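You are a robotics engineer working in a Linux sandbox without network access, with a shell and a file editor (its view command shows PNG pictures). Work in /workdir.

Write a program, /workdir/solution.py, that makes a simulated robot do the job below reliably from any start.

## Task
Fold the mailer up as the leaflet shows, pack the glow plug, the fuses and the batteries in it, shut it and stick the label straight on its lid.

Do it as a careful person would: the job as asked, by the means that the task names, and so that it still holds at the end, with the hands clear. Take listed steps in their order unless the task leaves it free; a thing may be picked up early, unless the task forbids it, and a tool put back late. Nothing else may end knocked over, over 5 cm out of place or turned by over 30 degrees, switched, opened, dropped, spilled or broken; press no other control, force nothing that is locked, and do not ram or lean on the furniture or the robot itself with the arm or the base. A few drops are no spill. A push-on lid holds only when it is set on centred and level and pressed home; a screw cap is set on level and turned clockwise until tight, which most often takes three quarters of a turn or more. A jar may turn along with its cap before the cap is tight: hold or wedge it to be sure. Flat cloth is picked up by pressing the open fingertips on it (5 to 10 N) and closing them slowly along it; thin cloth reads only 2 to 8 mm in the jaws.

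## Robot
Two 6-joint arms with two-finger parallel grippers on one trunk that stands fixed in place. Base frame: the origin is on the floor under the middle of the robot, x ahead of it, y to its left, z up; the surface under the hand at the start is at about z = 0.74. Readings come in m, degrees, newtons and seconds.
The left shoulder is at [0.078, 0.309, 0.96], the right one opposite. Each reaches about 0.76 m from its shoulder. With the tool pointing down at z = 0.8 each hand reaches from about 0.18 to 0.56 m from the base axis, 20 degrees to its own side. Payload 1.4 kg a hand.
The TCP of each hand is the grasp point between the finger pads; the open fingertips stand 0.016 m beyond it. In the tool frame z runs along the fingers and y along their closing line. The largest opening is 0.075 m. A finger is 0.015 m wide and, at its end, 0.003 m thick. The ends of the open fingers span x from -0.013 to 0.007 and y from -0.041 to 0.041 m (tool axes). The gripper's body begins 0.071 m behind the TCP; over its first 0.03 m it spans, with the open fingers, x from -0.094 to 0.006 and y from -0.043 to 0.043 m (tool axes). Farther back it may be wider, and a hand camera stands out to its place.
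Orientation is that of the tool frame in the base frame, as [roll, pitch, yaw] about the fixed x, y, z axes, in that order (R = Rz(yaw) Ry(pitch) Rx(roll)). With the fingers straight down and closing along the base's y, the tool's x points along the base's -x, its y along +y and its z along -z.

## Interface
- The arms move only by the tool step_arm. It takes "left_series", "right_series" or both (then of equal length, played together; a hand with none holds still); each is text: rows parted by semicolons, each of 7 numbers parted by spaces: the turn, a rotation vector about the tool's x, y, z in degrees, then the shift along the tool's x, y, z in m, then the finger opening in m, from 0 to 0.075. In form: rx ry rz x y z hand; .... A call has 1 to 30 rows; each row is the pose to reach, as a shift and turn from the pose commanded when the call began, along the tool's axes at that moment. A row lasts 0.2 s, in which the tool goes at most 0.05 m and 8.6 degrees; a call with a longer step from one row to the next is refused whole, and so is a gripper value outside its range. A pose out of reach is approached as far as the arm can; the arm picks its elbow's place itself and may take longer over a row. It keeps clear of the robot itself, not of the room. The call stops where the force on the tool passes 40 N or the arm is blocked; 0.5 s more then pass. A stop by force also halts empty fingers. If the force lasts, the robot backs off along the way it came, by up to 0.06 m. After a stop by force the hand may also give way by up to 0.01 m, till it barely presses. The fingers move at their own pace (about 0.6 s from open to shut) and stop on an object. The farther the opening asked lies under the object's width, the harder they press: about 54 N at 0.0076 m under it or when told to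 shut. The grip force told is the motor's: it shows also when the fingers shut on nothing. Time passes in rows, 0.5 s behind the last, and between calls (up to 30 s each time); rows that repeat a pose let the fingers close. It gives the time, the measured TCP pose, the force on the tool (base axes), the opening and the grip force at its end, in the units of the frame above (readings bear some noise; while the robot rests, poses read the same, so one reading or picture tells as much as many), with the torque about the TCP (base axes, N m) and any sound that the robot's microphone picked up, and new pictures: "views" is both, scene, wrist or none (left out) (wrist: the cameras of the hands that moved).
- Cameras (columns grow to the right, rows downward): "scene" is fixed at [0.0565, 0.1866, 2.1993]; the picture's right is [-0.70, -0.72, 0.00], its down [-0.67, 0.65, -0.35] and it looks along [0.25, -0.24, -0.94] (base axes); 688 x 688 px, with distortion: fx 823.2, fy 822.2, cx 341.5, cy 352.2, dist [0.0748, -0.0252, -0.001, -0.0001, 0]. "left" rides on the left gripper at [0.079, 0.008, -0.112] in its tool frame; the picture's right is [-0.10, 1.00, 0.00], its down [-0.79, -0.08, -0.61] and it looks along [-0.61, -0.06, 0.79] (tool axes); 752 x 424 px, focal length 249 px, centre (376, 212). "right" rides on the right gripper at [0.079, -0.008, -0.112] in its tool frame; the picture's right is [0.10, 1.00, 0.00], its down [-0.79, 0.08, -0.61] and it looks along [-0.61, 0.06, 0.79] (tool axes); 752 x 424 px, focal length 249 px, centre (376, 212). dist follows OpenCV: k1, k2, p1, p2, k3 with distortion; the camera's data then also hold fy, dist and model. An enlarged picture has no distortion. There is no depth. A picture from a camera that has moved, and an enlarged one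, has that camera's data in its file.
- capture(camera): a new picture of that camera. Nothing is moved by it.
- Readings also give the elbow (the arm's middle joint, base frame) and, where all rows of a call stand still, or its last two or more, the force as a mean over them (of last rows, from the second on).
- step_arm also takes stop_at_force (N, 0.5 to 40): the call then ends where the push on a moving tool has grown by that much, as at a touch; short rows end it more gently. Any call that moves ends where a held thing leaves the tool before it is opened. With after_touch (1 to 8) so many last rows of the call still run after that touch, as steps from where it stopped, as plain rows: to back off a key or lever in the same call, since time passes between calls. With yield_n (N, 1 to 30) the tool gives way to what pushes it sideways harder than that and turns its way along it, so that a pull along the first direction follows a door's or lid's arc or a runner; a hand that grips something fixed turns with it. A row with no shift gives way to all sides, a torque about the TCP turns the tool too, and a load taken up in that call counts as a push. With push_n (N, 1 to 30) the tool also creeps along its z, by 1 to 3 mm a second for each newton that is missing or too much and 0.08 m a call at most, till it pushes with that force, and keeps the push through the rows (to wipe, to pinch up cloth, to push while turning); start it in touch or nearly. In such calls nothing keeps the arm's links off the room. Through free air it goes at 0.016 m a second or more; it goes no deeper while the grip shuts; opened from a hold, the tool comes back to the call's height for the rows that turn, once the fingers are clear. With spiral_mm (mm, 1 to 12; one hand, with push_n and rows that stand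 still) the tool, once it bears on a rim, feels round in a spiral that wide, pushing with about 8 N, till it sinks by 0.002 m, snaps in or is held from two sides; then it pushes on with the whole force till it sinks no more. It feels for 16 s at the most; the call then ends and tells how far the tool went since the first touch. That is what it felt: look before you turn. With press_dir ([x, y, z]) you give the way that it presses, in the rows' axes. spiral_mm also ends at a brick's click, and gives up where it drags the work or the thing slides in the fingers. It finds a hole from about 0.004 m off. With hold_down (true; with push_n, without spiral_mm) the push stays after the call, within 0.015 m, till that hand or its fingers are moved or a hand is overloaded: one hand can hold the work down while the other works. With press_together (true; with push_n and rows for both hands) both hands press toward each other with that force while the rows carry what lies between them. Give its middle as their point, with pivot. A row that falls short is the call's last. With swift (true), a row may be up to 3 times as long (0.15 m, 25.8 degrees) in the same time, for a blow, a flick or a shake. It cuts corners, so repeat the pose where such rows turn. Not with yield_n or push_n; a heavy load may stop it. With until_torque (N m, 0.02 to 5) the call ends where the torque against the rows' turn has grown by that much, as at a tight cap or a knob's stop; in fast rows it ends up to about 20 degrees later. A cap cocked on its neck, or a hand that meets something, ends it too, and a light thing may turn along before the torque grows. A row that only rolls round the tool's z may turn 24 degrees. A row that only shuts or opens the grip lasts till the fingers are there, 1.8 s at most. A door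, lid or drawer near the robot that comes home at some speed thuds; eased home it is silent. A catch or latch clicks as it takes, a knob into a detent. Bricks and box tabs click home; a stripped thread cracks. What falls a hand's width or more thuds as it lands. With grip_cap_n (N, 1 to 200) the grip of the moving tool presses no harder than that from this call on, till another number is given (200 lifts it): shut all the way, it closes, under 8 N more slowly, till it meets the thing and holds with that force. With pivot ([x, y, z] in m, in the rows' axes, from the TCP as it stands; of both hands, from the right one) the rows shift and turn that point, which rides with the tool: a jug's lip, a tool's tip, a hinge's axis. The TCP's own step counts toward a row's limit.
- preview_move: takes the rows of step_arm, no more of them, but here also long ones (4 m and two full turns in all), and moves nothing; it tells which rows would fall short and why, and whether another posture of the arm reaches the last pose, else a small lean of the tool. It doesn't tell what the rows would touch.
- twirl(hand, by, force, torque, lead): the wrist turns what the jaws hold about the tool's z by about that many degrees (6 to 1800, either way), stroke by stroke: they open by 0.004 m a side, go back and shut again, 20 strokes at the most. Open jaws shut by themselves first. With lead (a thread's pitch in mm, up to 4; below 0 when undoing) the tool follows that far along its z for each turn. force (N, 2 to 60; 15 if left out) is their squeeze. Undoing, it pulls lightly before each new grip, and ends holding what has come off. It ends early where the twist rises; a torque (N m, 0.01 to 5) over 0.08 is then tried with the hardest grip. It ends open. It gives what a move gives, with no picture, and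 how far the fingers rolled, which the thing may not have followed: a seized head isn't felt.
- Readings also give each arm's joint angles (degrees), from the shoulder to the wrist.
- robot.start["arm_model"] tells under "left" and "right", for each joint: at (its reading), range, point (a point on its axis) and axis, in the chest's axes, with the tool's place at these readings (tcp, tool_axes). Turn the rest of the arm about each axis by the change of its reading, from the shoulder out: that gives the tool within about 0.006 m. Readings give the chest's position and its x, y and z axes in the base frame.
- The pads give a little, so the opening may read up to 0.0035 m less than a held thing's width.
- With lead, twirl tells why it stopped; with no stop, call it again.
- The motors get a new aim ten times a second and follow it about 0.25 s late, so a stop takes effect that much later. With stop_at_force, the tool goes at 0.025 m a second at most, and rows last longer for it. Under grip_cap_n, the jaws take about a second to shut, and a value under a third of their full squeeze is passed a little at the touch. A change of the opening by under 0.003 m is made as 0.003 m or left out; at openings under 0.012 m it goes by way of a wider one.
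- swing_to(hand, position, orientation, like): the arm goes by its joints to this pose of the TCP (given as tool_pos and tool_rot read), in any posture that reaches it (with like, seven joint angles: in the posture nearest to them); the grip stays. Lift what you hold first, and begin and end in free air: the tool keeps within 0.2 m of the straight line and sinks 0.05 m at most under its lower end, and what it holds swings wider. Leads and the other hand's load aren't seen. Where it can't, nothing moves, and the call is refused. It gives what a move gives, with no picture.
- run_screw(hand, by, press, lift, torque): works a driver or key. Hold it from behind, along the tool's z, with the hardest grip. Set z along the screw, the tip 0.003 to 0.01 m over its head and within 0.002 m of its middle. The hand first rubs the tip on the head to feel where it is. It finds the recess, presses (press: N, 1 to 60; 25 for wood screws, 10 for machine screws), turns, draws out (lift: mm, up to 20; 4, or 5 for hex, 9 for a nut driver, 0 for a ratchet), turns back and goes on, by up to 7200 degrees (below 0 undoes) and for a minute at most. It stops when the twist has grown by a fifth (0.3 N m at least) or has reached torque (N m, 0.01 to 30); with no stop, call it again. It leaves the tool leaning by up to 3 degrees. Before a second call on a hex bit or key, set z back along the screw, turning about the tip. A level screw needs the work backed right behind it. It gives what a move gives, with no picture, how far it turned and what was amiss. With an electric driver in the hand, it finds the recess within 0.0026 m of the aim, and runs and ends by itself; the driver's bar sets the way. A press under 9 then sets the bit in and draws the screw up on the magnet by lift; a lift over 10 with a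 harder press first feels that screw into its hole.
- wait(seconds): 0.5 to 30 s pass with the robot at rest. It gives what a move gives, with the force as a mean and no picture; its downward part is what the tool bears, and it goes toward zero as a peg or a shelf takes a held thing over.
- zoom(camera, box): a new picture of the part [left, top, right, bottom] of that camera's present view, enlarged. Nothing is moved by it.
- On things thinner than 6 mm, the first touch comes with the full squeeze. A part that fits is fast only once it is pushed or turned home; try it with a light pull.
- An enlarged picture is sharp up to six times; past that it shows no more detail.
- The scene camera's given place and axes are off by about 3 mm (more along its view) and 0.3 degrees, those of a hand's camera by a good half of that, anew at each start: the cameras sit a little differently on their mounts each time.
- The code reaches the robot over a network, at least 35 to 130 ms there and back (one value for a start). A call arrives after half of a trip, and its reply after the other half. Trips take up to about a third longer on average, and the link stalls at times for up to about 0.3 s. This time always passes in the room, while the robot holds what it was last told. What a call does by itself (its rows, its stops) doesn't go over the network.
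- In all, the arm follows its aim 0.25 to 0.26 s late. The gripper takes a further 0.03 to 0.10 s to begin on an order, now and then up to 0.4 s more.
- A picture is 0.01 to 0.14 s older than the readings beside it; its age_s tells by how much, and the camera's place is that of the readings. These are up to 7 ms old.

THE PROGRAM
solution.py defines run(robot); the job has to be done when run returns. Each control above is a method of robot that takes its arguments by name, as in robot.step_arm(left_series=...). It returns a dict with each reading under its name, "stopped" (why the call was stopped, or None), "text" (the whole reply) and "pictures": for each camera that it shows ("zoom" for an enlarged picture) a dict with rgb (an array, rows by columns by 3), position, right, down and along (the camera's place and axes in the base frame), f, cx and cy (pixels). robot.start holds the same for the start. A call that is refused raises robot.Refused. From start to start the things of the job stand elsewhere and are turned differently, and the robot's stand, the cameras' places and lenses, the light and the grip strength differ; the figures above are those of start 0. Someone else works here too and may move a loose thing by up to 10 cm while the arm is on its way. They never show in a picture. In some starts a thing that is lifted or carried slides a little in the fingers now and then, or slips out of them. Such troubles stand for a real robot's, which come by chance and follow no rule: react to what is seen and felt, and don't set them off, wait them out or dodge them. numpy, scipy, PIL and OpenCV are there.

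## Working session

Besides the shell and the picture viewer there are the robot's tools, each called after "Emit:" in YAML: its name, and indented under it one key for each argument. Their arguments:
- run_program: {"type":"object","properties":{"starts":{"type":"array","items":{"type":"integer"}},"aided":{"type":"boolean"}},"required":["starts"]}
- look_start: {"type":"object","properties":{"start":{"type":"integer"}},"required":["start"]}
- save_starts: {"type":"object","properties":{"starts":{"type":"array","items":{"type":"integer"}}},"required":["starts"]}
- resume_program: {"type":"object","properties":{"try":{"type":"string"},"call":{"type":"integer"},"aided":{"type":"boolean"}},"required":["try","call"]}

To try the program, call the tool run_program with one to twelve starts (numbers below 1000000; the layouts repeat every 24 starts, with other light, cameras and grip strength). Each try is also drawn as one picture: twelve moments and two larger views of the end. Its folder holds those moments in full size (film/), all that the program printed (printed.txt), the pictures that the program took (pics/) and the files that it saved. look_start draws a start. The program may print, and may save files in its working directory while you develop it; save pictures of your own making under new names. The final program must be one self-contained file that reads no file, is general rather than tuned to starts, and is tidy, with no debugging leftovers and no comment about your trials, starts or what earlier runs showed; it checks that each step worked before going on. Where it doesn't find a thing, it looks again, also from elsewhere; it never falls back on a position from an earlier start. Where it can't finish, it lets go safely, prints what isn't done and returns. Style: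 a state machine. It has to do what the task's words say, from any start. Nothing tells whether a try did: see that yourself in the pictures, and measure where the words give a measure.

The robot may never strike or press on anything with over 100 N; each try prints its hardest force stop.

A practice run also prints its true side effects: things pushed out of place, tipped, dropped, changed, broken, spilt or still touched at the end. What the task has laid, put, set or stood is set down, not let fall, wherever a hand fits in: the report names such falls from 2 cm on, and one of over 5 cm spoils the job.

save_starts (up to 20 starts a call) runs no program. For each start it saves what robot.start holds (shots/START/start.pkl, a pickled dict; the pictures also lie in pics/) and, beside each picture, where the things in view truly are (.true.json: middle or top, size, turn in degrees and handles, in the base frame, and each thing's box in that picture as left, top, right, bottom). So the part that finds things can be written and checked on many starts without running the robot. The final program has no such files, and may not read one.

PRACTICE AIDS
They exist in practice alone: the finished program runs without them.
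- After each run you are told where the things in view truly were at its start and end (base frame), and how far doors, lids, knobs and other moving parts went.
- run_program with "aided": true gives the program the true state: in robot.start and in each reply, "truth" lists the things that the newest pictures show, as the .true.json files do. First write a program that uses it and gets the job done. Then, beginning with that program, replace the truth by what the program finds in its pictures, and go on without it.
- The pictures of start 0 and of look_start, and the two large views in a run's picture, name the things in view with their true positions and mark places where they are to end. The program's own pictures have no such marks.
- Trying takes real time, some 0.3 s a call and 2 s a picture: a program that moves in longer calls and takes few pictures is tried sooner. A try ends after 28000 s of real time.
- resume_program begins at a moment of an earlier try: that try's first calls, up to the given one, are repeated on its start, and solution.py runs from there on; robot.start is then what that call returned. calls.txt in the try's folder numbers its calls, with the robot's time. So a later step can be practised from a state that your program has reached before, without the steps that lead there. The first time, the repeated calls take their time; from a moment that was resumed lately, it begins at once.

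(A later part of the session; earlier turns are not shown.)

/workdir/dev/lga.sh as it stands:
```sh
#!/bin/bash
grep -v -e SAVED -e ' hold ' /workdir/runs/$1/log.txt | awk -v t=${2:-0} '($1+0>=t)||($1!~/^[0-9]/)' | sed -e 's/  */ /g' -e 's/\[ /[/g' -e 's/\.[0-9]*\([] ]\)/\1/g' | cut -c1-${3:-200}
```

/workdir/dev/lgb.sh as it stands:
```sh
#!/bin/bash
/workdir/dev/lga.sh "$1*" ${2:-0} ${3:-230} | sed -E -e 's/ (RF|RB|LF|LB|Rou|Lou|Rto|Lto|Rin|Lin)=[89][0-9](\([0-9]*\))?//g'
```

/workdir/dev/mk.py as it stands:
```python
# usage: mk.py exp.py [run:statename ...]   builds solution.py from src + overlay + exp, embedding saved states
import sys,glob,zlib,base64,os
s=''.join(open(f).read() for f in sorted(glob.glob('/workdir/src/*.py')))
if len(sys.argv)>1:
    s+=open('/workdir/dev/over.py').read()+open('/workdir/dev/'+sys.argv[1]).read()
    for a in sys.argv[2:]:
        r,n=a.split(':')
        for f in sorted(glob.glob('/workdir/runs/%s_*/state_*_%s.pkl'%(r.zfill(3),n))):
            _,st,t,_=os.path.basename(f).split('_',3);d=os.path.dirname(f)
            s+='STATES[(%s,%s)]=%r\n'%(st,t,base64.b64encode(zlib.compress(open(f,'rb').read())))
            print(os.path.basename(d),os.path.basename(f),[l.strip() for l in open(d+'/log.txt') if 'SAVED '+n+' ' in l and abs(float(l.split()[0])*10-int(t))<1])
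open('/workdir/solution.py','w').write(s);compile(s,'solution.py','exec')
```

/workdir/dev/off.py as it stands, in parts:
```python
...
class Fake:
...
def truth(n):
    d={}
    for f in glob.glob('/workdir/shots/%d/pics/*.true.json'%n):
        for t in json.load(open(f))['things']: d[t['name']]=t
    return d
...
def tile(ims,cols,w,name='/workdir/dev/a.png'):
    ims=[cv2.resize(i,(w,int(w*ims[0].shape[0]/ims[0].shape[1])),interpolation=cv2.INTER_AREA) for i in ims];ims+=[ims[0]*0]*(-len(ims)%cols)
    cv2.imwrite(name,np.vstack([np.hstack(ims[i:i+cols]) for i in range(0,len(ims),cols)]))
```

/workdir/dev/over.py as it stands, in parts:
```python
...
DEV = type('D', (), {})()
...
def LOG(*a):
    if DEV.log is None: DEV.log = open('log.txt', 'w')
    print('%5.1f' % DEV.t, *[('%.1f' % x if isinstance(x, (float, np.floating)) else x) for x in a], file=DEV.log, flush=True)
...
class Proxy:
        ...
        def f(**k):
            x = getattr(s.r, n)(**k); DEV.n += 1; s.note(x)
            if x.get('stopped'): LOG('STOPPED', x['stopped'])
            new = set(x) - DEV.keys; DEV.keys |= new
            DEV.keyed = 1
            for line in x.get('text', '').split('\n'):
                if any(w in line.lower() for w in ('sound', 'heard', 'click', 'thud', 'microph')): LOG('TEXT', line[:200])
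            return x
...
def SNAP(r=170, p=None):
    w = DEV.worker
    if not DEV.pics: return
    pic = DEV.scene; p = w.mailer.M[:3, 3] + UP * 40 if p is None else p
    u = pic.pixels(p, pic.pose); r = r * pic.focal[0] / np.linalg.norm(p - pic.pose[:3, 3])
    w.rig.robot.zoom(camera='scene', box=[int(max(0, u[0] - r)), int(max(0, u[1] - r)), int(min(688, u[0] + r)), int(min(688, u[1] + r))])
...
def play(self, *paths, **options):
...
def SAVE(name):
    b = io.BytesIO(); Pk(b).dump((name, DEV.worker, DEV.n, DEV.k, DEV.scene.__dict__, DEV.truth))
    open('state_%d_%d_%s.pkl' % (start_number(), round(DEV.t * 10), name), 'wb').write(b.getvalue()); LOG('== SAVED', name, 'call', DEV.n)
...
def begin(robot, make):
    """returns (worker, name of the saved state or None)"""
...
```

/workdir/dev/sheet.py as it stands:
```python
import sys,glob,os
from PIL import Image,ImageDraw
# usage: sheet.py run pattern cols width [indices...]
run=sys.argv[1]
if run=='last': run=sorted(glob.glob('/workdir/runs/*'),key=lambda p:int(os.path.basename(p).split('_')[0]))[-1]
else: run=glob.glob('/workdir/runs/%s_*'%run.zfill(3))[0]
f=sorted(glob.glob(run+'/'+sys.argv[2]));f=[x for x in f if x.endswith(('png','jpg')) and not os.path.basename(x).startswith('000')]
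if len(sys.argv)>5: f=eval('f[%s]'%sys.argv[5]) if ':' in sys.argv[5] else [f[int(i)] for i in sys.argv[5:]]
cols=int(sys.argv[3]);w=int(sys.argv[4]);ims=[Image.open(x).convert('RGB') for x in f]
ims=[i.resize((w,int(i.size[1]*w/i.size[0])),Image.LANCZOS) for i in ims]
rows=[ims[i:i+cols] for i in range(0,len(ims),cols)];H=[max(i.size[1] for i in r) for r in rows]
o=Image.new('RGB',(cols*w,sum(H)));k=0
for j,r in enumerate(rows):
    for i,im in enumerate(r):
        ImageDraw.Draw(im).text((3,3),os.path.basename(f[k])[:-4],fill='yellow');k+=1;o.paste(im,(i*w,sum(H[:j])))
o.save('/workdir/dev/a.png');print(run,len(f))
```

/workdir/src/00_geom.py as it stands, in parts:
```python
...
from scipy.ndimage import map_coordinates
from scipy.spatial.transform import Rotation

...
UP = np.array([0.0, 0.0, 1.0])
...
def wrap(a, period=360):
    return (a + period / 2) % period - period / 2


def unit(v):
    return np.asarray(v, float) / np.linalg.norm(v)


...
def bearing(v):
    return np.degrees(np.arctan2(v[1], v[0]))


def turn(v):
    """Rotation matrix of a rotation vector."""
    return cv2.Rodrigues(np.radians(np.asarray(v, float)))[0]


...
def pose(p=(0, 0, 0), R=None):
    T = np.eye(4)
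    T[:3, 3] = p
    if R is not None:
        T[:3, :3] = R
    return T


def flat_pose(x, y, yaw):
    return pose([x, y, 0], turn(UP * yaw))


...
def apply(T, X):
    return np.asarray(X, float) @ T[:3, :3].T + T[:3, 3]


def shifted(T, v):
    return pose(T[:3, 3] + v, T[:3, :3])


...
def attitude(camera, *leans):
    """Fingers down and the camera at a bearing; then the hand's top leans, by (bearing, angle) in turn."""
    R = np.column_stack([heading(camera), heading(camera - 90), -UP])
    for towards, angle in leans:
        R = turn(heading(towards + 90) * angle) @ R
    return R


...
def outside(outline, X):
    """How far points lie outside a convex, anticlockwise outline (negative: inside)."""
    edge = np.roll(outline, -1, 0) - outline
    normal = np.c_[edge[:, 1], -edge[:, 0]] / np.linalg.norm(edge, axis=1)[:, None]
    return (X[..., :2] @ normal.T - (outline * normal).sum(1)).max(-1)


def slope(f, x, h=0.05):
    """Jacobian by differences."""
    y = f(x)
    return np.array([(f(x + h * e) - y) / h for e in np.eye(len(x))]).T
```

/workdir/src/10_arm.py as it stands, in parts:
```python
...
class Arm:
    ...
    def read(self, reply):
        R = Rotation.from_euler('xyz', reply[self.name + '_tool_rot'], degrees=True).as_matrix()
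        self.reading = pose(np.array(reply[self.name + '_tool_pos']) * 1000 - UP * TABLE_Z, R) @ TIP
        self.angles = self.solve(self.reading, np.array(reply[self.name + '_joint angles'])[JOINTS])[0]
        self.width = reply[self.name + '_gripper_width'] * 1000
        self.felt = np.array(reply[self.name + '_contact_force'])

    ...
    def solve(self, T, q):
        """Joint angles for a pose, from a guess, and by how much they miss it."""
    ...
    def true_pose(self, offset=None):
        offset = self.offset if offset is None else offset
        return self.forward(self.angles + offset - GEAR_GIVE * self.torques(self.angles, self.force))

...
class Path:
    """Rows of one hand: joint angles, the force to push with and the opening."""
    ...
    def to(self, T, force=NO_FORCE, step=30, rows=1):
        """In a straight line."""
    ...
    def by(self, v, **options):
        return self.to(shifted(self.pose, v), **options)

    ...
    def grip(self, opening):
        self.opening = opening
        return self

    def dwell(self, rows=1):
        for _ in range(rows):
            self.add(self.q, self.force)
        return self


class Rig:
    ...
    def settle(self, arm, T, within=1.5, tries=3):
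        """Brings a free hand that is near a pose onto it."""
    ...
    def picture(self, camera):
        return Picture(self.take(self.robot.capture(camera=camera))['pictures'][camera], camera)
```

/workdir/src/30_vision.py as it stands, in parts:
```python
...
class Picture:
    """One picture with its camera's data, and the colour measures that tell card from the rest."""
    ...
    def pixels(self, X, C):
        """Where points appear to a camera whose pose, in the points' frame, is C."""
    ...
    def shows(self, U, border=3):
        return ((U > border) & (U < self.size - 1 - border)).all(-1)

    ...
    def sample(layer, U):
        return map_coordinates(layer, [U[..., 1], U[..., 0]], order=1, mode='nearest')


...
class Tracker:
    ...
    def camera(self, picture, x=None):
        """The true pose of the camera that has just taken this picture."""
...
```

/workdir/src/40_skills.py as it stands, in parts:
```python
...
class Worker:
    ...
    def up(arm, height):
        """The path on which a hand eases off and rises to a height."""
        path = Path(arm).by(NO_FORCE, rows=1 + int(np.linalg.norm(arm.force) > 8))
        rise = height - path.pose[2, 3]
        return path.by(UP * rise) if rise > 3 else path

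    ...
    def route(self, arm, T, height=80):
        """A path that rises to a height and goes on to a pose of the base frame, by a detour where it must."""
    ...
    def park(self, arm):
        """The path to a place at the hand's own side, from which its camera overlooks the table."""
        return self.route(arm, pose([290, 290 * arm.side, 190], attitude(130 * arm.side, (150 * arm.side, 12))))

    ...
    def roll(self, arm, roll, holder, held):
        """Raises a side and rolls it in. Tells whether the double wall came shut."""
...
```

View /workdir/dev/a.png

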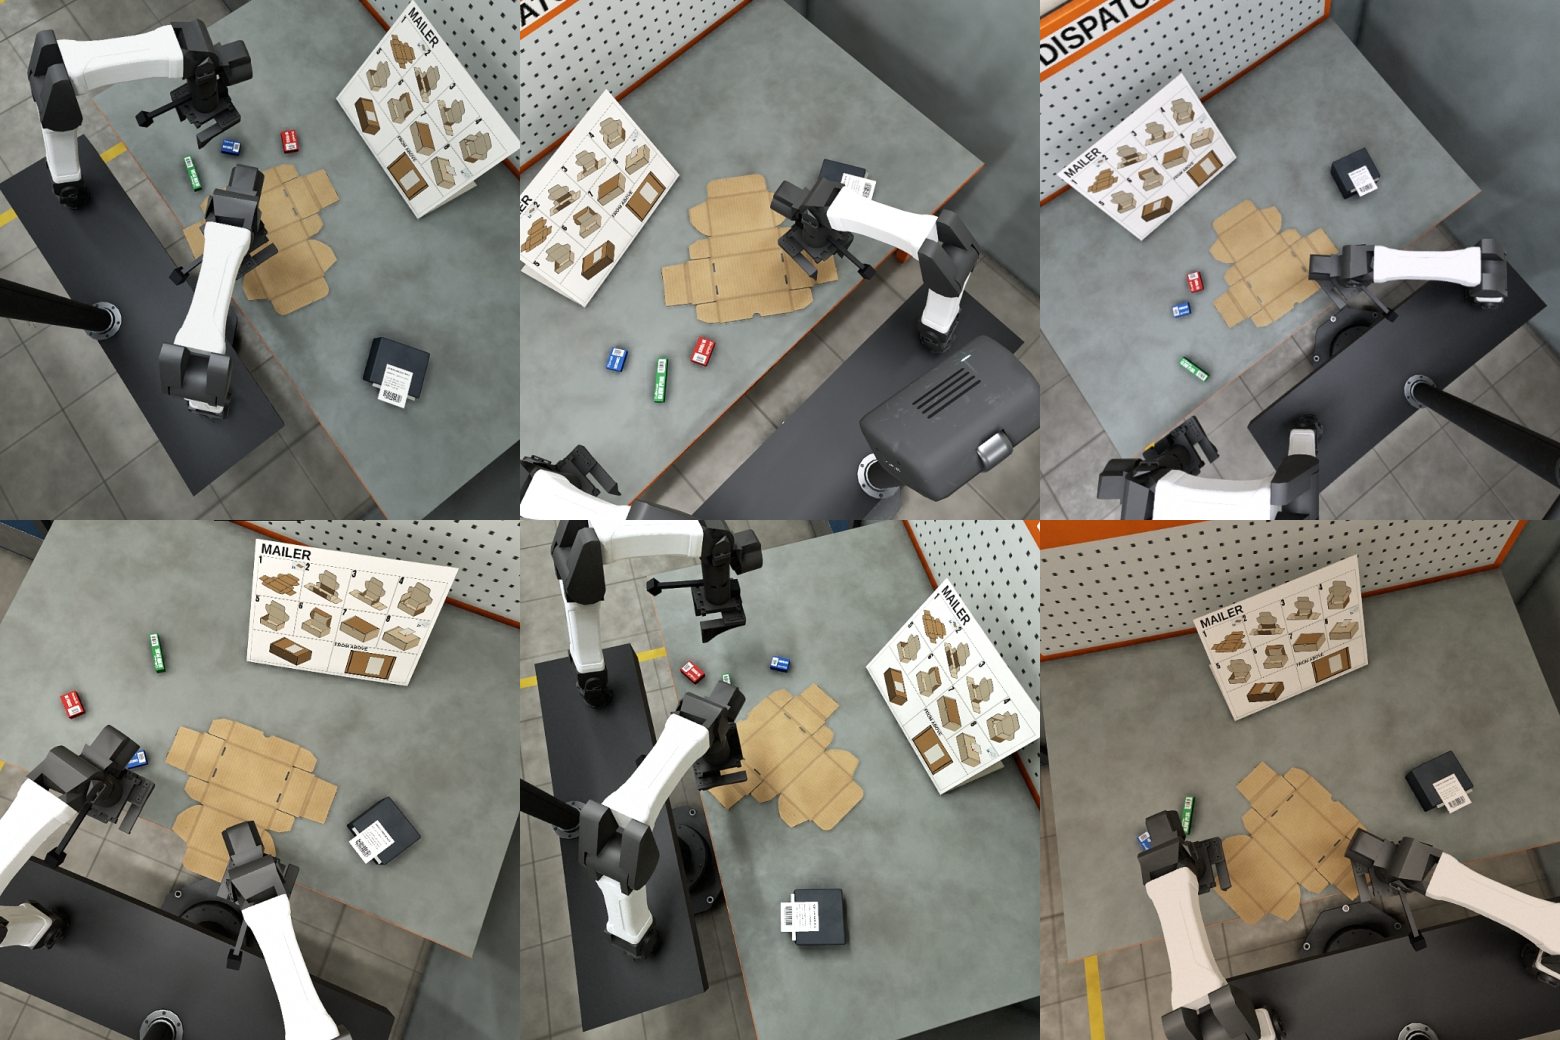

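```bash
cd /workdir && cat > dev/t18.py <<'E'
exec(open('/workdir/dev/off.py').read())
crops=[]
for n in range(24):
    t=truth(n);P=Picture(Fake(n).start['pictures']['scene'],'scene');o=[]
    ch=np.dstack([P.log[...,0]-P.log[...,1],P.log[...,2]-P.log[...,1]])
    base=np.median(ch[P.light>4.2],0)
    for k in('glow plug','fuses','batteries','label'):
        if k not in t: continue
        c=np.array(t[k]['centre'])*1000-UP*740;u=P.pixels(c,P.pose).astype(int)
        if not P.shows(u,30): o.append('   -   ');continue
        w=ch[u[1]-12:u[1]+13,u[0]-12:u[0]+13].reshape(-1,2)-base;m=np.linalg.norm(w,axis=1);i=np.argsort(m)[-60:]
        if k=='label':
            o.append('L %.2f table %.2f'%(np.percentile(P.light[u[1]-12:u[1]+13,u[0]-12:u[0]+13],85),np.median(P.light[P.light>4.2])))
            T=flat_pose(*c[:2],t[k]['yaw']);g=np.stack(np.meshgrid(np.linspace(-80,80,200),np.linspace(120,-70,238)),-1);X=apply(T,np.dstack([g,g[...,0]*0+75]));U=P.pixels(X,P.pose).astype(np.float32)
            crops.append(cv2.remap(P.rgb[...,::-1],U[...,0],U[...,1],cv2.INTER_CUBIC))
        else: o.append('%s %5.2f %5.2f'%(k[0],*np.median(w[i],0)))
    if n%3==0: print(n,base.round(2).tolist(),*o)
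tile(crops[:16],8,190)
E
python3 dev/t18.py
```

```text
0 [-0.019999999552965164, -0.029999999329447746] g -0.72 -0.47 f  1.09 -0.04 b -0.54  0.59 L 5.58 table 4.96
3 [-0.019999999552965164, 0.0] g -0.65 -0.43 f  1.07 -0.03 b -0.41  0.54 L 5.55 table 4.93
6 [-0.03999999910593033, -0.05999999865889549] g -0.72 -0.47 f  1.11 -0.04 b -0.46  0.55 L 5.56 table 5.00
9 [-0.07000000029802322, -0.019999999552965164] g -0.72 -0.47 f  1.08 -0.04 b -0.34  0.50 L 5.58 table 5.03
12 [-0.05999999865889549, -0.019999999552965164] g -0.44 -0.32 f  1.14 -0.06 b -0.58  0.68 L 5.57 table 4.98
15 [-0.019999999552965164, -0.05999999865889549] g -1.14 -0.75 f  1.22 -0.04 b -0.67  0.76 L 5.56 table 4.95
18 [-0.019999999552965164, -0.009999999776482582] g -0.79 -0.56 f  0.97 -0.02 b -0.36  0.48 L 5.57 table 4.97
21 [-0.07000000029802322, 0.009999999776482582] g -0.78 -0.50 f  1.02 -0.03 b -0.57  0.57 L 5.58 table 5.17
```

View /workdir/dev/a.png

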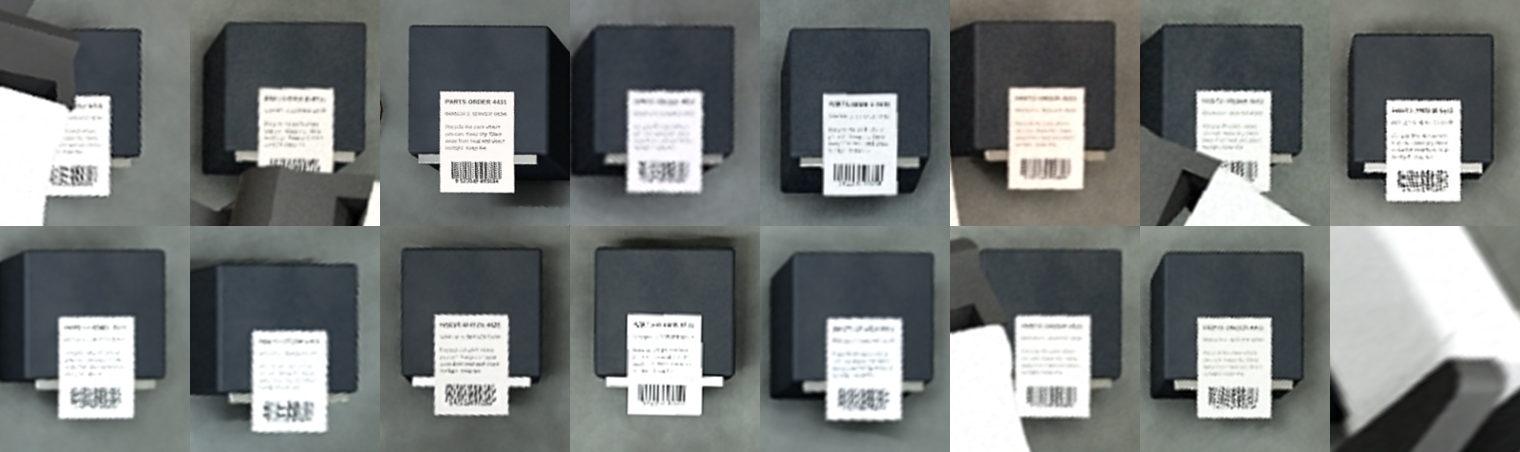

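```bash
cd /workdir && cat > src/35_things.py <<'E'


# ---------------------------------------------------------------- the cartons and the label

class Thing:
    """A block of known size and colour that lies level. T is the pose of its middle, or None while it is not found."""

    def __init__(self, name, size, height, tint=None):
        self.name, self.size, self.height, self.tint = name, np.array(size, float), height, tint
        self.corners = np.array([(x, y, z) for x in (-1, 1) for y in (-1, 1) for z in (-1, 1)]) * self.size / 2
        self.T = None

    def mask(self, picture):
        """The pixels that have its colour."""
        tint = picture.log[..., ::2] - picture.log[..., 1:2]
        tint = tint - np.median(tint[picture.light > 4.2], 0)
        share = tint @ unit(self.tint)
        return (share > 0.42 * np.linalg.norm(self.tint)) & (share > 0.9 * np.linalg.norm(tint, axis=2))

    def plausible(self, picture, C, T):
        return True

    def outline(self, picture, C, T):
        return cv2.convexHull(picture.pixels(apply(T, self.corners), C).astype(np.float32))[:, 0].astype(float)

    def blobs(self, picture, C):
        """For each patch of about the right size: its place, its rim and the pixels to a millimetre there."""
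        mask = cv2.morphologyEx(self.mask(picture).astype(np.uint8), cv2.MORPH_CLOSE, np.ones((7, 7), np.uint8))
        for rim in cv2.findContours(mask, cv2.RETR_EXTERNAL, cv2.CHAIN_APPROX_NONE)[0]:
            ray = C[:3, :3] @ np.r_[(rim[:, 0].mean(0) - picture.centre) / picture.focal, 1]
            depth = (self.height - C[2, 3]) / min(ray[2], -1e-3)
            if len(rim) > 20 and 0 < depth < 2500:
                T = pose(C[:3, 3] + depth * ray)
                if 0.3 < cv2.contourArea(rim) / cv2.contourArea(self.outline(picture, C, T).astype(np.float32)) < 2.5:
                    yield T[:3, 3], rim[:, 0].astype(float), picture.focal[0] / depth

    def sight(self, picture, C):
        """Its pose in a picture taken from the camera pose C, or None."""
        found = []
        for place, rim, scale in self.blobs(picture, C):
            tolerance = 1 + scale

            def placed(x):
                return pose(place + x[:3], turn(UP * x[3]))

            def misses(x):
                return np.r_[(outside(self.outline(picture, C, placed(x)), rim) + 0.5) / tolerance, x[2] / 4]

            for yaw in range(0, 360, 45):
                fit = least_squares(misses, [0, 0, 0, yaw], loss='cauchy', max_nfev=25, x_scale=5, ftol=1e-3)
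                T = placed(fit.x)
                outline = self.outline(picture, C, T)
                marks = np.vstack([np.linspace(a, b, 2 + int(np.linalg.norm(b - a)))
                                   for a, b in zip(outline, np.roll(outline, -1, 0))])
                share = (cKDTree(rim).query(marks)[0] < tolerance + 0.5).mean()
                if share > 0.7 and abs(fit.x[2]) < 0.06 * abs(C[2, 3] - self.height) + 5 and self.plausible(picture, C, T):
                    found.append((share, T))
        self.share = max([f[0] for f in found], default=0)
        return max(found, key=lambda entry: entry[0])[1] if found else None


class Label(Thing):
    """The label on its feeder. Its y points from its free end into the feeder."""

    def __init__(self):
        super().__init__('label', (62, 84, 0.2), 75)

    def mask(self, picture):
        return picture.light > np.percentile(picture.light, 99.8) - 0.3

    def plausible(self, picture, C, T):
        feeder = [(x, y, 0) for x in (-42, -20, 0, 20, 42) for y in (5, 30, 55, 80) if y > 50 or abs(x) > 40]
        light = picture.sample(picture.light, picture.pixels(apply(T, feeder), C))
        return np.percentile(light, 80) < np.percentile(picture.light, 99.8) - 0.75


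def goods():
    return [Thing('glow plug', (100, 22, 19), 9.5, (-0.72, -0.47)), Thing('fuses', (60, 40, 16), 8, (1.08, -0.04)),
            Thing('batteries', (50, 36, 16), 8, (-0.5, 0.58))]
E
sed -i 's/^from scipy.spatial.transform import Rotation/from scipy.optimize import least_squares\nfrom scipy.spatial import cKDTree\nfrom scipy.spatial.transform import Rotation/' src/00_geom.py
cat > dev/t19.py <<'E'
exec(open('/workdir/dev/off.py').read())
t0=time.time()
for n in range(24):
    t=truth(n);o=[]
    for th in goods()+[Label()]:
        s=th.name[0]+':'
        for cam in('scene','left','right'):
            P=Picture(Fake(n).start['pictures'][cam],cam);T=th.sight(P,P.pose)
            if T is None: s+=' -' if cam=='scene' else '';continue
            c=np.array(t[th.name]['centre'])*1000-UP*740;d=T[:3,3]-c;ray=unit(T[:3,3]-P.pose[:3,3]);e=d-ray*d[2]/ray[2]
            s+=' %s%.0f/%.0f/%.0f(%d)'%(cam[0],np.linalg.norm(e),d[2],wrap(bearing(T[:3,0])-t[th.name]['yaw'],360 if th.name=='label' else 180),th.share*10)
        o.append(s)
    print(n,*o,sep=' | ')
print(time.time()-t0)
E
python3 dev/t19.py
```

```text
0 | g: s9/0/0(7) | f: - | b: - | l: - r10/-0/-1(7)
1 | g: s7/0/-6(7) | f: - r72/0/3(8) | b: - r54/0/2(7) | l: -
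2 | g: - | f: - | b: - | l: -
3 | g: - | f: s3/0/-5(7) | b: s3/0/-2(7) | l: s2/0/-6(8) l41/0/1(9)
4 | g: s3/0/-4(8) | f: s2/0/-3(8) | b: s3/0/1(8) | l: s5/0/-2(9) l46/0/164(8)
5 | g: s4/0/0(8) l12/0/-1(8) | f: s5/0/-2(7) | b: - l14/0/5(7) | l: - r12/0/-4(8)
6 | g: - | f: - | b: s3/0/0(8) | l: -
7 | g: - | f: - l13/0/2(9) r111/0/-2(10) | b: - r63/0/8(8) | l: - l23/0/1(9)
8 | g: - | f: - | b: - | l: s3/0/7(8) l13/0/-13(8)
9 | g: - | f: s9/0/-7(8) r69/0/-7(7) | b: - l10/0/3(8) | l: s14/0/-7(7) l40/0/6(8)
10 | g: - l6/0/4(8) | f: s6/0/-1(7) | b: - r71/0/16(7) | l: -
11 | g: - l22/0/-1(10) r20/0/4(7) | f: - l18/0/-1(9) | b: - l39/0/-16(8) | l: -
12 | g: - | f: s8/0/5(7) | b: s6/0/3(8) | l: - r15/0/3(7)
13 | g: - | f: s5/0/-3(8) | b: s4/0/6(9) l9/0/6(8) | l: -
14 | g: - | f: s2/0/-8(9) r26/0/-8(8) | b: - | l: -
15 | g: - l15/0/-0(7) | f: - | b: - | l: - l19/0/-3(8)
16 | g: - l11/0/-5(7) | f: - l10/0/-2(8) | b: - | l: - l563/0/-13(8)
17 | g: s11/0/-2(8) | f: s9/0/0(8) | b: - | l: s12/0/-6(7)
18 | g: - | f: s4/0/-6(7) l9/0/-3(7) r90/0/-6(7) | b: - | l: -
19 | g: - | f: - l9/0/9(7) | b: - l12/0/14(8) | l: - l25/0/167(7)
20 | g: - l19/0/2(10) | f: - | b: s9/0/1(8) l12/0/1(8) | l: - r24/0/4(8)
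21 | g: s9/0/1(7) | f: - | b: - | l: s7/-0/1(10) l42/-0/-5(10)
22 | g: s2/0/-1(8) r20/0/-2(7) | f: - | b: s4/0/0(8) | l: - r15/0/-4(8)
23 | g: - | f: s5/0/-3(9) | b: - | l: - l46/0/5(7)
13.828267574310303
```

```bash
cd /workdir && python3 - <<'E'
s=open('src/35_things.py').read()
s=s.replace("""        return cv2.convexHull(picture.pixels(apply(T, self.corners), C).astype(np.float32))[:, 0].astype(float)
""","""        U = picture.pixels(apply(T, self.corners), C)
        return U[cv2.convexHull(U.astype(np.float32), returnPoints=False).ravel()]
""").replace("for yaw in range(0, 360, 45):","for yaw in range(0, 360, 60):").replace("""                fit = least_squares(misses, [0, 0, 0, yaw], loss='cauchy', max_nfev=25, x_scale=5, ftol=1e-3)
                T = placed(fit.x)
""","""                x = np.array([0, 0, 0, yaw], float)
                for width in (8, 8, 4, 4, 2, 2, 1, 1, 1):
                    J, r = slope(misses, x), misses(x)
                    weighted = J.T / (1 + (r / width) ** 2) ** 2
                    x -= np.linalg.solve(weighted @ J + np.diag([0.01, 0.01, 0.3, 0.01]), weighted @ r + [0, 0, 0.3 * x[2], 0])
                T = placed(x)
""").replace("return np.r_[(outside(self.outline(picture, C, placed(x)), rim) + 0.5) / tolerance, x[2] / 4]","return (outside(self.outline(picture, C, placed(x)), rim) + 0.5) / tolerance").replace("abs(fit.x[2])","abs(x[2])")
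open('src/35_things.py','w').write(s)
E
sed -i '/least_squares/d' src/00_geom.py; python3 dev/t19.py
```

```text
0 | g: s16/0/0(10) | f: s16/0/-0(10) r17/-2/1(7) | b: s16/-0/0(8) | l: s381/0/82(7) r11/-1/2(9)
1 | g: s10/0/0(9) | f: s10/0/0(8) l25/-1/-4(7) r68/1/4(8) | b: s11/-0/-1(8) l32/-1/-2(9) r56/2/-1(8) | l: - r27/-6/-180(9)
2 | g: - l2/-2/-3(9) r45/0/2(7) | f: - l14/-1/-1(7) | b: s1/-0/-0(7) l10/-1/-3(10) | l: s2/1/180(9)
3 | g: s5/0/-0(7) l14/-0/2(8) r42/2/0(7) | f: s4/-0/-1(8) l22/-0/-5(7) | b: s4/0/-0(8) l21/-0/2(7) r54/0/2(8) | l: s1/-0/-1(10) l42/0/2(9)
4 | g: s4/0/-0(9) | f: s4/0/-0(9) l42/-0/1(7) | b: s5/-0/-1(8) | l: s5/-0/0(10) l47/0/-0(9)
5 | g: s5/0/0(8) l12/-2/-1(8) r12/-2/-2(7) | f: s5/-0/-1(7) l16/-1/2(8) | b: - l14/-2/1(8) | l: s4/0/-0(10) l557/1/-47(8) r9/1/-2(10)
6 | g: s3/0/-0(9) r50/1/2(7) | f: s3/-0/-0(10) r39/0/3(9) | b: s3/-0/0(8) r32/-1/4(7) | l: - r19/-1/1(9)
7 | g: s8/1/1(8) | f: s9/-0/-1(10) l12/-0/3(9) r108/1/-6(9) | b: s8/-0/1(7) r64/0/-2(9) | l: s7/0/-0(9) l25/1/1(9)
8 | g: - l8/-1/2(8) r26/-1/-1(7) | f: - l7/-1/1(9) r29/-1/-3(7) | b: - r35/-1/1(7) | l: s1/1/0(10) l17/2/-1(10)
9 | g: s9/0/-3(8) | f: s9/-0/-2(9) l18/-2/6(8) r68/1/-1(9) | b: - l10/0/5(8) | l: s12/0/-0(10) l42/-2/3(9)
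10 | g: - l4/2/4(10) r43/2/0(7) | f: s3/0/1(8) l26/-1/6(8) | b: s3/0/1(7) l15/-1/7(7) r71/1/5(8) | l: s4/-0/180(9) r25/-2/-2(7)
11 | g: - l22/1/-0(10) r21/0/4(8) | f: s8/-0/-0(8) l19/2/-0(10) r25/-1/4(9) | b: s8/-0/-0(8) l38/2/-1(10) r32/-1/3(9) | l: s3/0/0(10) r26/1/3(10)
12 | g: - l13/-2/1(7) r15/-2/-1(7) | f: s9/0/-1(8) l10/-0/0(7) | b: s7/-0/-1(8) | l: s8/0/-0(10) r14/-4/3(9)
13 | g: - | f: s4/0/1(8) l12/-1/1(7) | b: s5/0/-1(10) l7/-1/0(10) | l: - l11/1/1(7)
14 | g: - l36/1/4(8) | f: s2/-0/0(10) r26/-1/-4(8) | b: - l30/-1/5(7) r621/0/60(7) | l: s1/-0/-0(10)
15 | g: s14/0/1(7) l10/1/2(9) | f: s14/-0/-0(9) l18/0/3(7) | b: s14/-0/3(7) | l: - l21/1/176(9)
16 | g: - l15/1/-3(8) | f: - l10/1/-3(8) | b: - | l: s3/-0/-0(10) l563/0/-5(8) r24/4/2(8)
17 | g: s9/1/-1(10) | f: s8/0/-0(10) r11/-1/-9(8) | b: s9/0/-1(8) r22/-1/-6(7) | l: s12/-0/-0(10)
18 | g: - r51/2/-2(7) | f: s4/-0/1(8) l11/-3/-1(9) r90/2/-0(8) | b: - r96/1/-3(8) | l: s3/1/-0(9)
19 | g: s3/0/-1(9) l15/-2/2(9) | f: - l9/0/1(8) r2/-2/-4(7) | b: s4/0/1(10) l12/-1/6(9) | l: s8/0/-0(10) l27/3/-177(10)
20 | g: s5/1/0(7) l18/0/2(10) | f: s6/0/1(10) l16/-0/6(8) | b: s6/-0/-2(8) l12/-1/4(8) r1848/-1/-79(7) | l: s6/-0/-0(10) r25/6/2(10)
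21 | g: s5/0/0(10) | f: s5/0/-1(9) | b: s4/0/-0(10) l14/0/-26(7) | l: s7/0/-1(10) l42/2/-1(10)
22 | g: s7/1/0(10) l25/-1/-2(7) r23/0/-2(8) | f: s6/0/1(8) | b: s6/-0/-3(8) | l: - r13/-0/-3(9)
23 | g: s4/0/-1(8) | f: s5/-0/-1(10) | b: - l30/-1/1(8) | l: s6/-0/-0(10) l47/-2/7(7)
17.228024005889893
```

```bash
cd /workdir && cat > dev/t20.py <<'E'
exec(open('/workdir/dev/off.py').read())
ims=[]
for n,cam in((5,'scene'),(9,'scene'),(14,'scene'),(16,'scene'),(2,'left'),(16,'left'),(12,'left'),(15,'left')):
    t=truth(n);P=Picture(Fake(n).start['pictures'][cam],cam)
    for th in goods():
        c=np.array(t[th.name]['centre'])*1000-UP*740;u=P.pixels(c,P.pose);r=70*P.focal[0]/np.linalg.norm(c-P.pose[:3,3])
        A=np.array([[80/r,0,80-u[0]*80/r],[0,80/r,80-u[1]*80/r]]);I=cv2.warpAffine(P.rgb[...,::-1].copy(),A,(160,160));m=cv2.warpAffine(th.mask(P).astype(np.uint8),A,(160,160),flags=cv2.INTER_NEAREST)
        cv2.drawContours(I,cv2.findContours(m,cv2.RETR_EXTERNAL,cv2.CHAIN_APPROX_NONE)[0],-1,(0,255,255),1);ims.append(I)
tile(ims,9,160)
E
python3 dev/t20.py
```

```text
(no output)
```

View /workdir/dev/a.png

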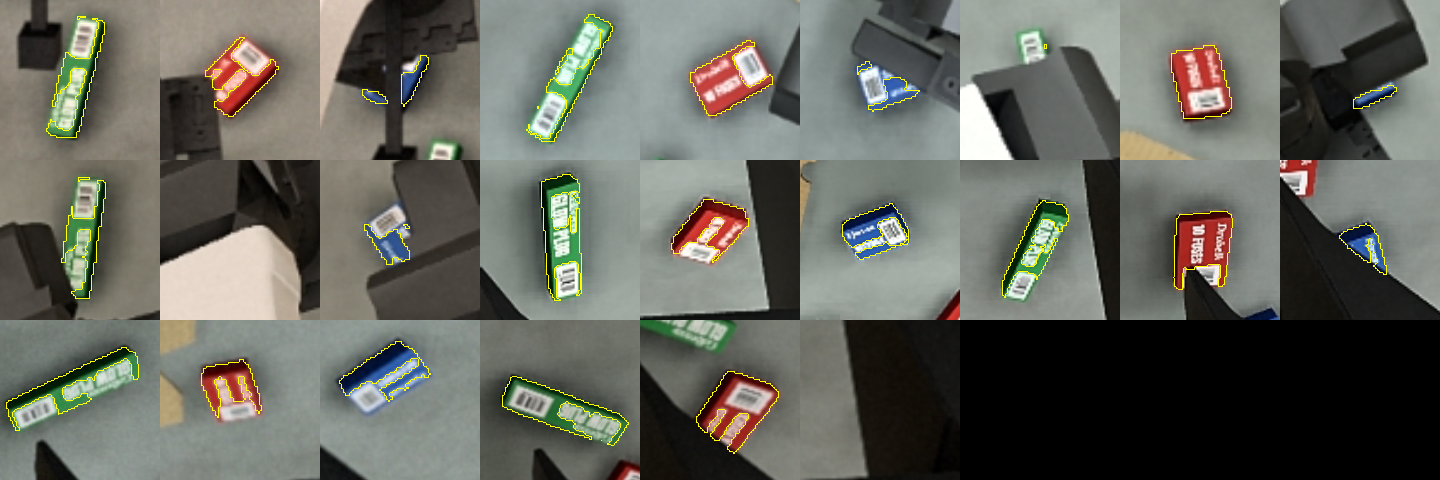

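```bash
cd /workdir && python3 - <<'E'
s=open('src/35_things.py').read()
a=s.index('        """The pixels that have its colour."""');b=s.index("    def plausible(self, picture, C, T):\n        return True")
s=s[:a]+'''        """The pixels that have its colour, and the white print among them."""
        table = picture.light > 4.2
        tint = picture.log[..., ::2] - picture.log[..., 1:2]
        tint = tint - np.median(tint[table], 0)
        share = tint @ unit(self.tint)
        share = share * (share > 0.9 * np.linalg.norm(tint, axis=2)) / np.linalg.norm(self.tint)
        core = cv2.morphologyEx((share > 0.45).astype(np.uint8), cv2.MORPH_OPEN, np.ones((2, 2), np.uint8))
        near = cv2.dilate(core, cv2.getStructuringElement(cv2.MORPH_ELLIPSE, (23, 23))) > 0
        bright = picture.light > np.median(picture.light[table]) + 0.28
        return (core > 0) | near & (bright | (share > 0.3) & (picture.light > np.median(picture.light[table]) - 0.1))

'''+s[b:]
a=s.index("        feeder = [(x, y, 0)");b=s.index("def goods")
s=s[:a]+'''        """The dark feeder lies round its far end, and the lighter table beyond its free end."""
        spots = np.array([(x, y, 0) for x in (-42, -20, 0, 20, 42) for y in (10, 30, 55, 80) if y > 50 or abs(x) > 40])
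        far, near = (picture.sample(picture.light, picture.pixels(apply(T, spots * way), C)) for way in (1, -1))
        dark = np.percentile(far, 75)
        return dark < np.percentile(picture.light, 99.8) - 0.9 and dark < np.percentile(near, 75) - 0.2


'''+s[b:]
open('src/35_things.py','w').write(s)
E
python3 dev/t19.py | sed -E 's/ r[0-9]+\/[^ ]*//g' | cut -c1-150
```

```text
0 | g: s17/1/0(10) l20/1/-4(8) | f: s17/0/0(10) | b: s17/0/-0(10) | l: -
1 | g: s11/1/1(10) | f: s10/0/-1(10) l24/-2/-3(9) | b: s12/0/-1(10) l31/-1/-5(9) | l: -
2 | g: - l4/-2/-3(8) | f: s1/0/1(8) l11/-1/-2(7) | b: s2/0/0(7) l7/-1/-3(9) | l: s2/1/-0(9)
3 | g: s5/0/1(10) l17/0/3(10) | f: s4/-0/-3(10) l25/-0/-5(9) | b: s4/0/-2(10) l23/-1/4(9) | l: s1/-0/-1(10) l42/0/2(9)
4 | g: s6/0/2(10) | f: s7/0/-0(9) l45/-1/0(9) | b: s6/0/-2(10) l34/-0/1(8) | l: s5/-0/0(10) l47/0/-0(9)
5 | g: s2/0/-1(10) l11/-1/-1(8) | f: s2/0/2(8) l15/-2/3(8) | b: - l12/-3/-1(8) | l: s4/0/-0(10) l557/1/-47(8)
6 | g: s2/1/-1(9) | f: s2/-0/0(10) | b: s2/0/-1(10) | l: -
7 | g: s6/1/-0(9) | f: s8/0/-1(10) l13/-0/3(9) | b: - l8/-1/4(7) | l: s7/0/-0(9) l25/1/1(9)
8 | g: - l9/-1/1(8) | f: s19/0/-6(8) l9/-2/1(9) | b: - | l: s1/1/0(10) l17/2/-1(10)
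9 | g: s10/0/-0(10) | f: s10/-0/0(9) l18/-2/4(8) | b: - l10/-0/5(8) | l: s12/0/-0(10) l42/-2/3(9)
10 | g: - l2/2/5(10) | f: s3/-0/1(9) l26/-1/9(8) | b: s3/-0/0(9) l15/-2/9(7) | l: s4/-0/-0(9)
11 | g: - l24/1/-0(9) | f: s11/-0/-0(9) l20/1/-0(10) | b: s10/-0/0(10) l41/2/-1(10) | l: s3/0/0(10)
12 | g: - l11/-2/1(7) | f: s9/-0/1(10) l7/-0/-1(7) | b: s7/0/2(10) | l: s8/0/-0(10) l544/1/-111(8)
13 | g: s5/1/1(10) | f: s5/0/-1(10) l10/-2/2(8) | b: s5/-0/-0(10) l4/-1/0(9) | l: - l11/1/1(7)
14 | g: - l37/-1/4(9) | f: s5/-0/0(10) | b: - l30/-1/5(7) | l: s1/-0/-0(10)
15 | g: s13/0/-2(8) l13/2/2(9) | f: s13/-0/-0(9) l20/0/4(7) | b: s12/0/1(9) | l: - l21/1/-4(9)
16 | g: s4/1/0(8) l16/0/-3(9) | f: - l12/1/-2(9) | b: - | l: s3/-0/-0(10) l563/0/-5(8)
17 | g: s11/1/-0(10) | f: s10/0/-0(10) | b: s10/0/-1(10) | l: s12/-0/-0(10)
18 | g: s6/0/0(10) l9/1/-1(9) | f: s7/-0/1(8) l11/-3/-1(9) | b: - l11/-2/-1(7) | l: s3/1/-0(9)
19 | g: s15/0/0(8) l13/-2/2(9) | f: - l7/-0/2(8) | b: s7/-0/-1(9) l10/-1/7(9) | l: s8/0/-0(10)
20 | g: s2/1/1(8) l17/0/2(10) | f: s4/0/1(10) l17/-1/6(10) | b: s4/-0/-1(8) l11/-1/4(8) | l: s6/-0/-0(10)
21 | g: s5/0/0(10) | f: s4/-0/-1(9) | b: s4/0/-0(10) l18/-0/-25(7) | l: s7/0/-1(10) l42/2/-1(10)
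22 | g: s7/1/-0(10) l24/-0/-1(9) | f: s8/-0/0(10) | b: s7/-0/1(10) | l: -
23 | g: s5/0/-1(9) | f: s5/-0/-0(10) | b: - l29/-1/1(7) | l: s6/-0/-0(10) l47/-2/7(7)
17.03837013244629
```

```bash
cd /workdir && python3 - <<'E'
s=open('src/35_things.py').read()
s=s.replace("""        dark = np.percentile(far, 75)
        return dark <""","""        dark, warmth = np.percentile(far, 75), picture.sample(picture.warmth, picture.pixels(apply(T, spots), C))
        return np.median(warmth) < picture.card_warmth and dark <""")
open('src/35_things.py','w').write(s)
E
python3 dev/t19.py | grep -o 'l: .*' | grep -E '[0-9]{3}/'
cat > dev/x6.py <<'E'
def truepose(n):
    t=DEV.truth[n];return pose(np.array(t['centre'])*1000-UP*740,turn(UP*t['yaw']))
def TL(tag):
    t=DEV.live.get('label');LOG(tag,'label',*([np.array(t['centre'])*1000-UP*740,t['yaw'],t['tilt'],np.array(t['foot_top_z'])*1000-740] if t else []))
def experiment(robot):
    w,name=begin(robot,Job);arm=w.right;L=Label();L.T=truepose('label')
    w.rig.play(w.park(w.left),w.up(arm,150))
    def grasp(): return L.T@pose([0,-28,0],attitude(0,(0,0),(-90,62)))
    for i in range(2):
        G=grasp();P=shifted(G,-G[:3,2]*(60-25*i)+UP*(25-20*i))
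        w.rig.play(w.route(arm,P,150).grip(40).dwell(2) if i==0 else Path(arm).to(P,rows=3))
        p=w.rig.picture('right');T=L.sight(p,w.mailer.camera(p));LOG('seen',None if T is None else (T[:3,3],bearing(T[:3,0])),L.share);TL('')
        if T is not None: L.T=T
    G=grasp();w.rig.play(Path(arm).to(shifted(G,-UP*3),step=12));w.rig.settle(arm,shifted(G,-UP*3),2);w.rig.picture('right')
    w.rig.play(Path(arm).to(G).grip(0).dwell(3));w.rig.picture('right');LOG('w',arm.width);TL('shut')
    for v in ([0,0,15],[0,-8,20],[0,-25,25],[0,-20,30]):
        w.rig.play(Path(arm).by(L.T[:3,:3]@v,step=8));w.rig.picture('right');LOG(arm.true_pose()[:3,3],arm.felt);TL('up')
    SNAP(130,arm.true_pose()[:3,3]);SAVE('peeled')
E
python3 dev/mk.py x6.py 45:tucked
```

```text
l: s4/0/-0(10) l557/1/-47(8) r9/1/-2(10)
l: s8/0/-0(10) l544/1/-111(8) r14/-4/3(9)
l: s3/-0/-0(10) l563/0/-5(8) r24/4/2(8)
045_start44 state_44_5156_tucked.pkl ['515.6 == SAVED tucked call 357']
```

Emit:
resume_program:
  try: "045_start44"
  call: 357
  aided: true

```text
start 44: the program ran to its end; ended at 522 s after 1 calls; force stops 0; side effects: none; picture: runs/046_start44/film.png
truly, at the start (base frame, m): mailer middle [0.43, 0.029, 0.741], turned 169.0 degrees; glow plug middle [0.342, 0.237, 0.749], turned 74.0 degrees; mailer inside top [0.43, 0.025, 0.743], turned 169.0 degrees; fuses middle [0.62, 0.158, 0.748], turned -116.0 degrees; batteries middle [0.474, 0.239, 0.748], turned -46.0 degrees; label middle [0.425, -0.518, 0.815], turned -54.0 degrees; mailer right lid wing middle [0.297, -0.119, 0.741], turned to 0.0 degrees (shut 90.0, open 0.0); mailer right back ear middle [0.302, -0.032, 0.741], turned to 0.0 degrees (shut 90.0, open 0.0); mailer lid middle [0.398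, -0.138, 0.741], turned to -0.0 degrees (shut 90.0, open 0.0); mailer back wall middle [0.414, -0.056, 0.741], turned to -0.0 degrees (shut 90.0, open 0.0); mailer tuck flap middle [0.383, -0.217, 0.741], turned to -0.0 degrees (shut 90.0, open 0.0); mailer right front ear middle [0.333, 0.133, 0.741], turned to -0.0 degrees (shut 90.0, open 0.0); mailer right outer wall middle [0.31, 0.052, 0.741], turned to -0.0 degrees (shut 90.0, open 0.0); mailer right wall top middle [0.278, 0.058, 0.741], turned to -0.0 degrees (shut 90.0, open 0.0); mailer right inner wall middle [0.247, 0.064, 0.741], turned to -0.0 degrees (shut 90.0, open 0.0); mailer left lid wing middle [0.5, -0.158, 0.741], turned to 0.0 degrees (shut 90.0, open 0.0)
truly, at the end (base frame, m): mailer middle [0.429, -0.004, 0.741], turned -94.0 degrees; glow plug middle [0.342, 0.237, 0.749], turned 74.0 degrees; mailer inside top [0.433, -0.004, 0.743], turned -94.0 degrees; fuses middle [0.621, 0.165, 0.748], turned -124.0 degrees; batteries middle [0.473, 0.24, 0.748], turned -48.0 degrees; label middle [0.425, -0.518, 0.815], turned -54.0 degrees; mailer lid middle [0.43, -0.004, 0.797], turned to 91.5 degrees (shut 90.0, open 0.0); mailer front wall middle [0.372, -0.001, 0.77], turned to 89.3 degrees (shut 90.0, open 0.0); mailer tuck flap middle [0.375, -0.001, 0.769], turned to 88.0 degrees (shut 90.0, open 0.0); mailer right wall top middle [0.423, -0.094, 0.799], turned to 92.7 degrees (shut 90.0, open 0.0); mailer right lid wing middle [0.425, -0.083, 0.776], turned to 98.6 degrees (shut 90.0, open 0.0); mailer right front ear middle [0.391, -0.092, 0.769], turned to 89.5 degrees (shut 90.0, open 0.0); mailer left wall top middle [0.435, 0.086, 0.799], turned to 93.5 degrees (shut 90.0, open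 0.0); mailer right inner wall middle [0.424, -0.09, 0.771], turned to 86.6 degrees (shut 90.0, open 0.0); mailer right outer wall middle [0.423, -0.097, 0.771], turned to 89.5 degrees (shut 90.0, open 0.0); mailer left lid wing middle [0.435, 0.075, 0.776], turned to 96.0 degrees (shut 90.0, open 0.0)
truly, parts that move: mailer right lid wing turns from 90 (shut) to 0 (open) degrees: 0 at the start, 0 to 98.8 on the way, 98.6 at the end; mailer right back ear turns from 90 (shut) to 0 (open) degrees: 0 at the start, 0 to 0 on the way, 0 at the end; mailer lid turns from 90 (shut) to 0 (open) degrees: -0 at the start, -0 to 91.5 on the way, 91.5 at the end; mailer back wall turns from 90 (shut) to 0 (open) degrees: -0 at the start, -0 to 90.9 on the way, 90.9 at the end; mailer tuck flap turns from 90 (shut) to 0 (open) degrees: -0 at the start, -0 to 116.4 on the way, 88 at the end; mailer right front ear turns from 90 (shut) to 0 (open) degrees: -0 at the start, -0 to 89.5 on the way, 89.5 at the end; mailer right outer wall turns from 90 (shut) to 0 (open) degrees: -0 at the start, -0 to 89.5 on the way, 89.5 at the end; mailer right wall top turns from 90 (shut) to 0 (open) degrees: -0 at the start, -0 to 92.8 on the way, 92.7 at the end
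aise Trouble('the %s hand cannot reach its place' % arm.name)
<run_path>.Trouble: the right hand cannot reach its place
```

```bash
cd /workdir && dev/lgb.sh 046; python3 dev/sheet.py 046 'pics/*' 3 520 -9:
```

```text
518 resumed (44, 5156) tucked
522 TRACE [('run', 1597), ('experiment', 1609), ('route', 1085)] <run_path>.Trouble: the right hand cannot reach its place
/workdir/runs/046_start44 1
```

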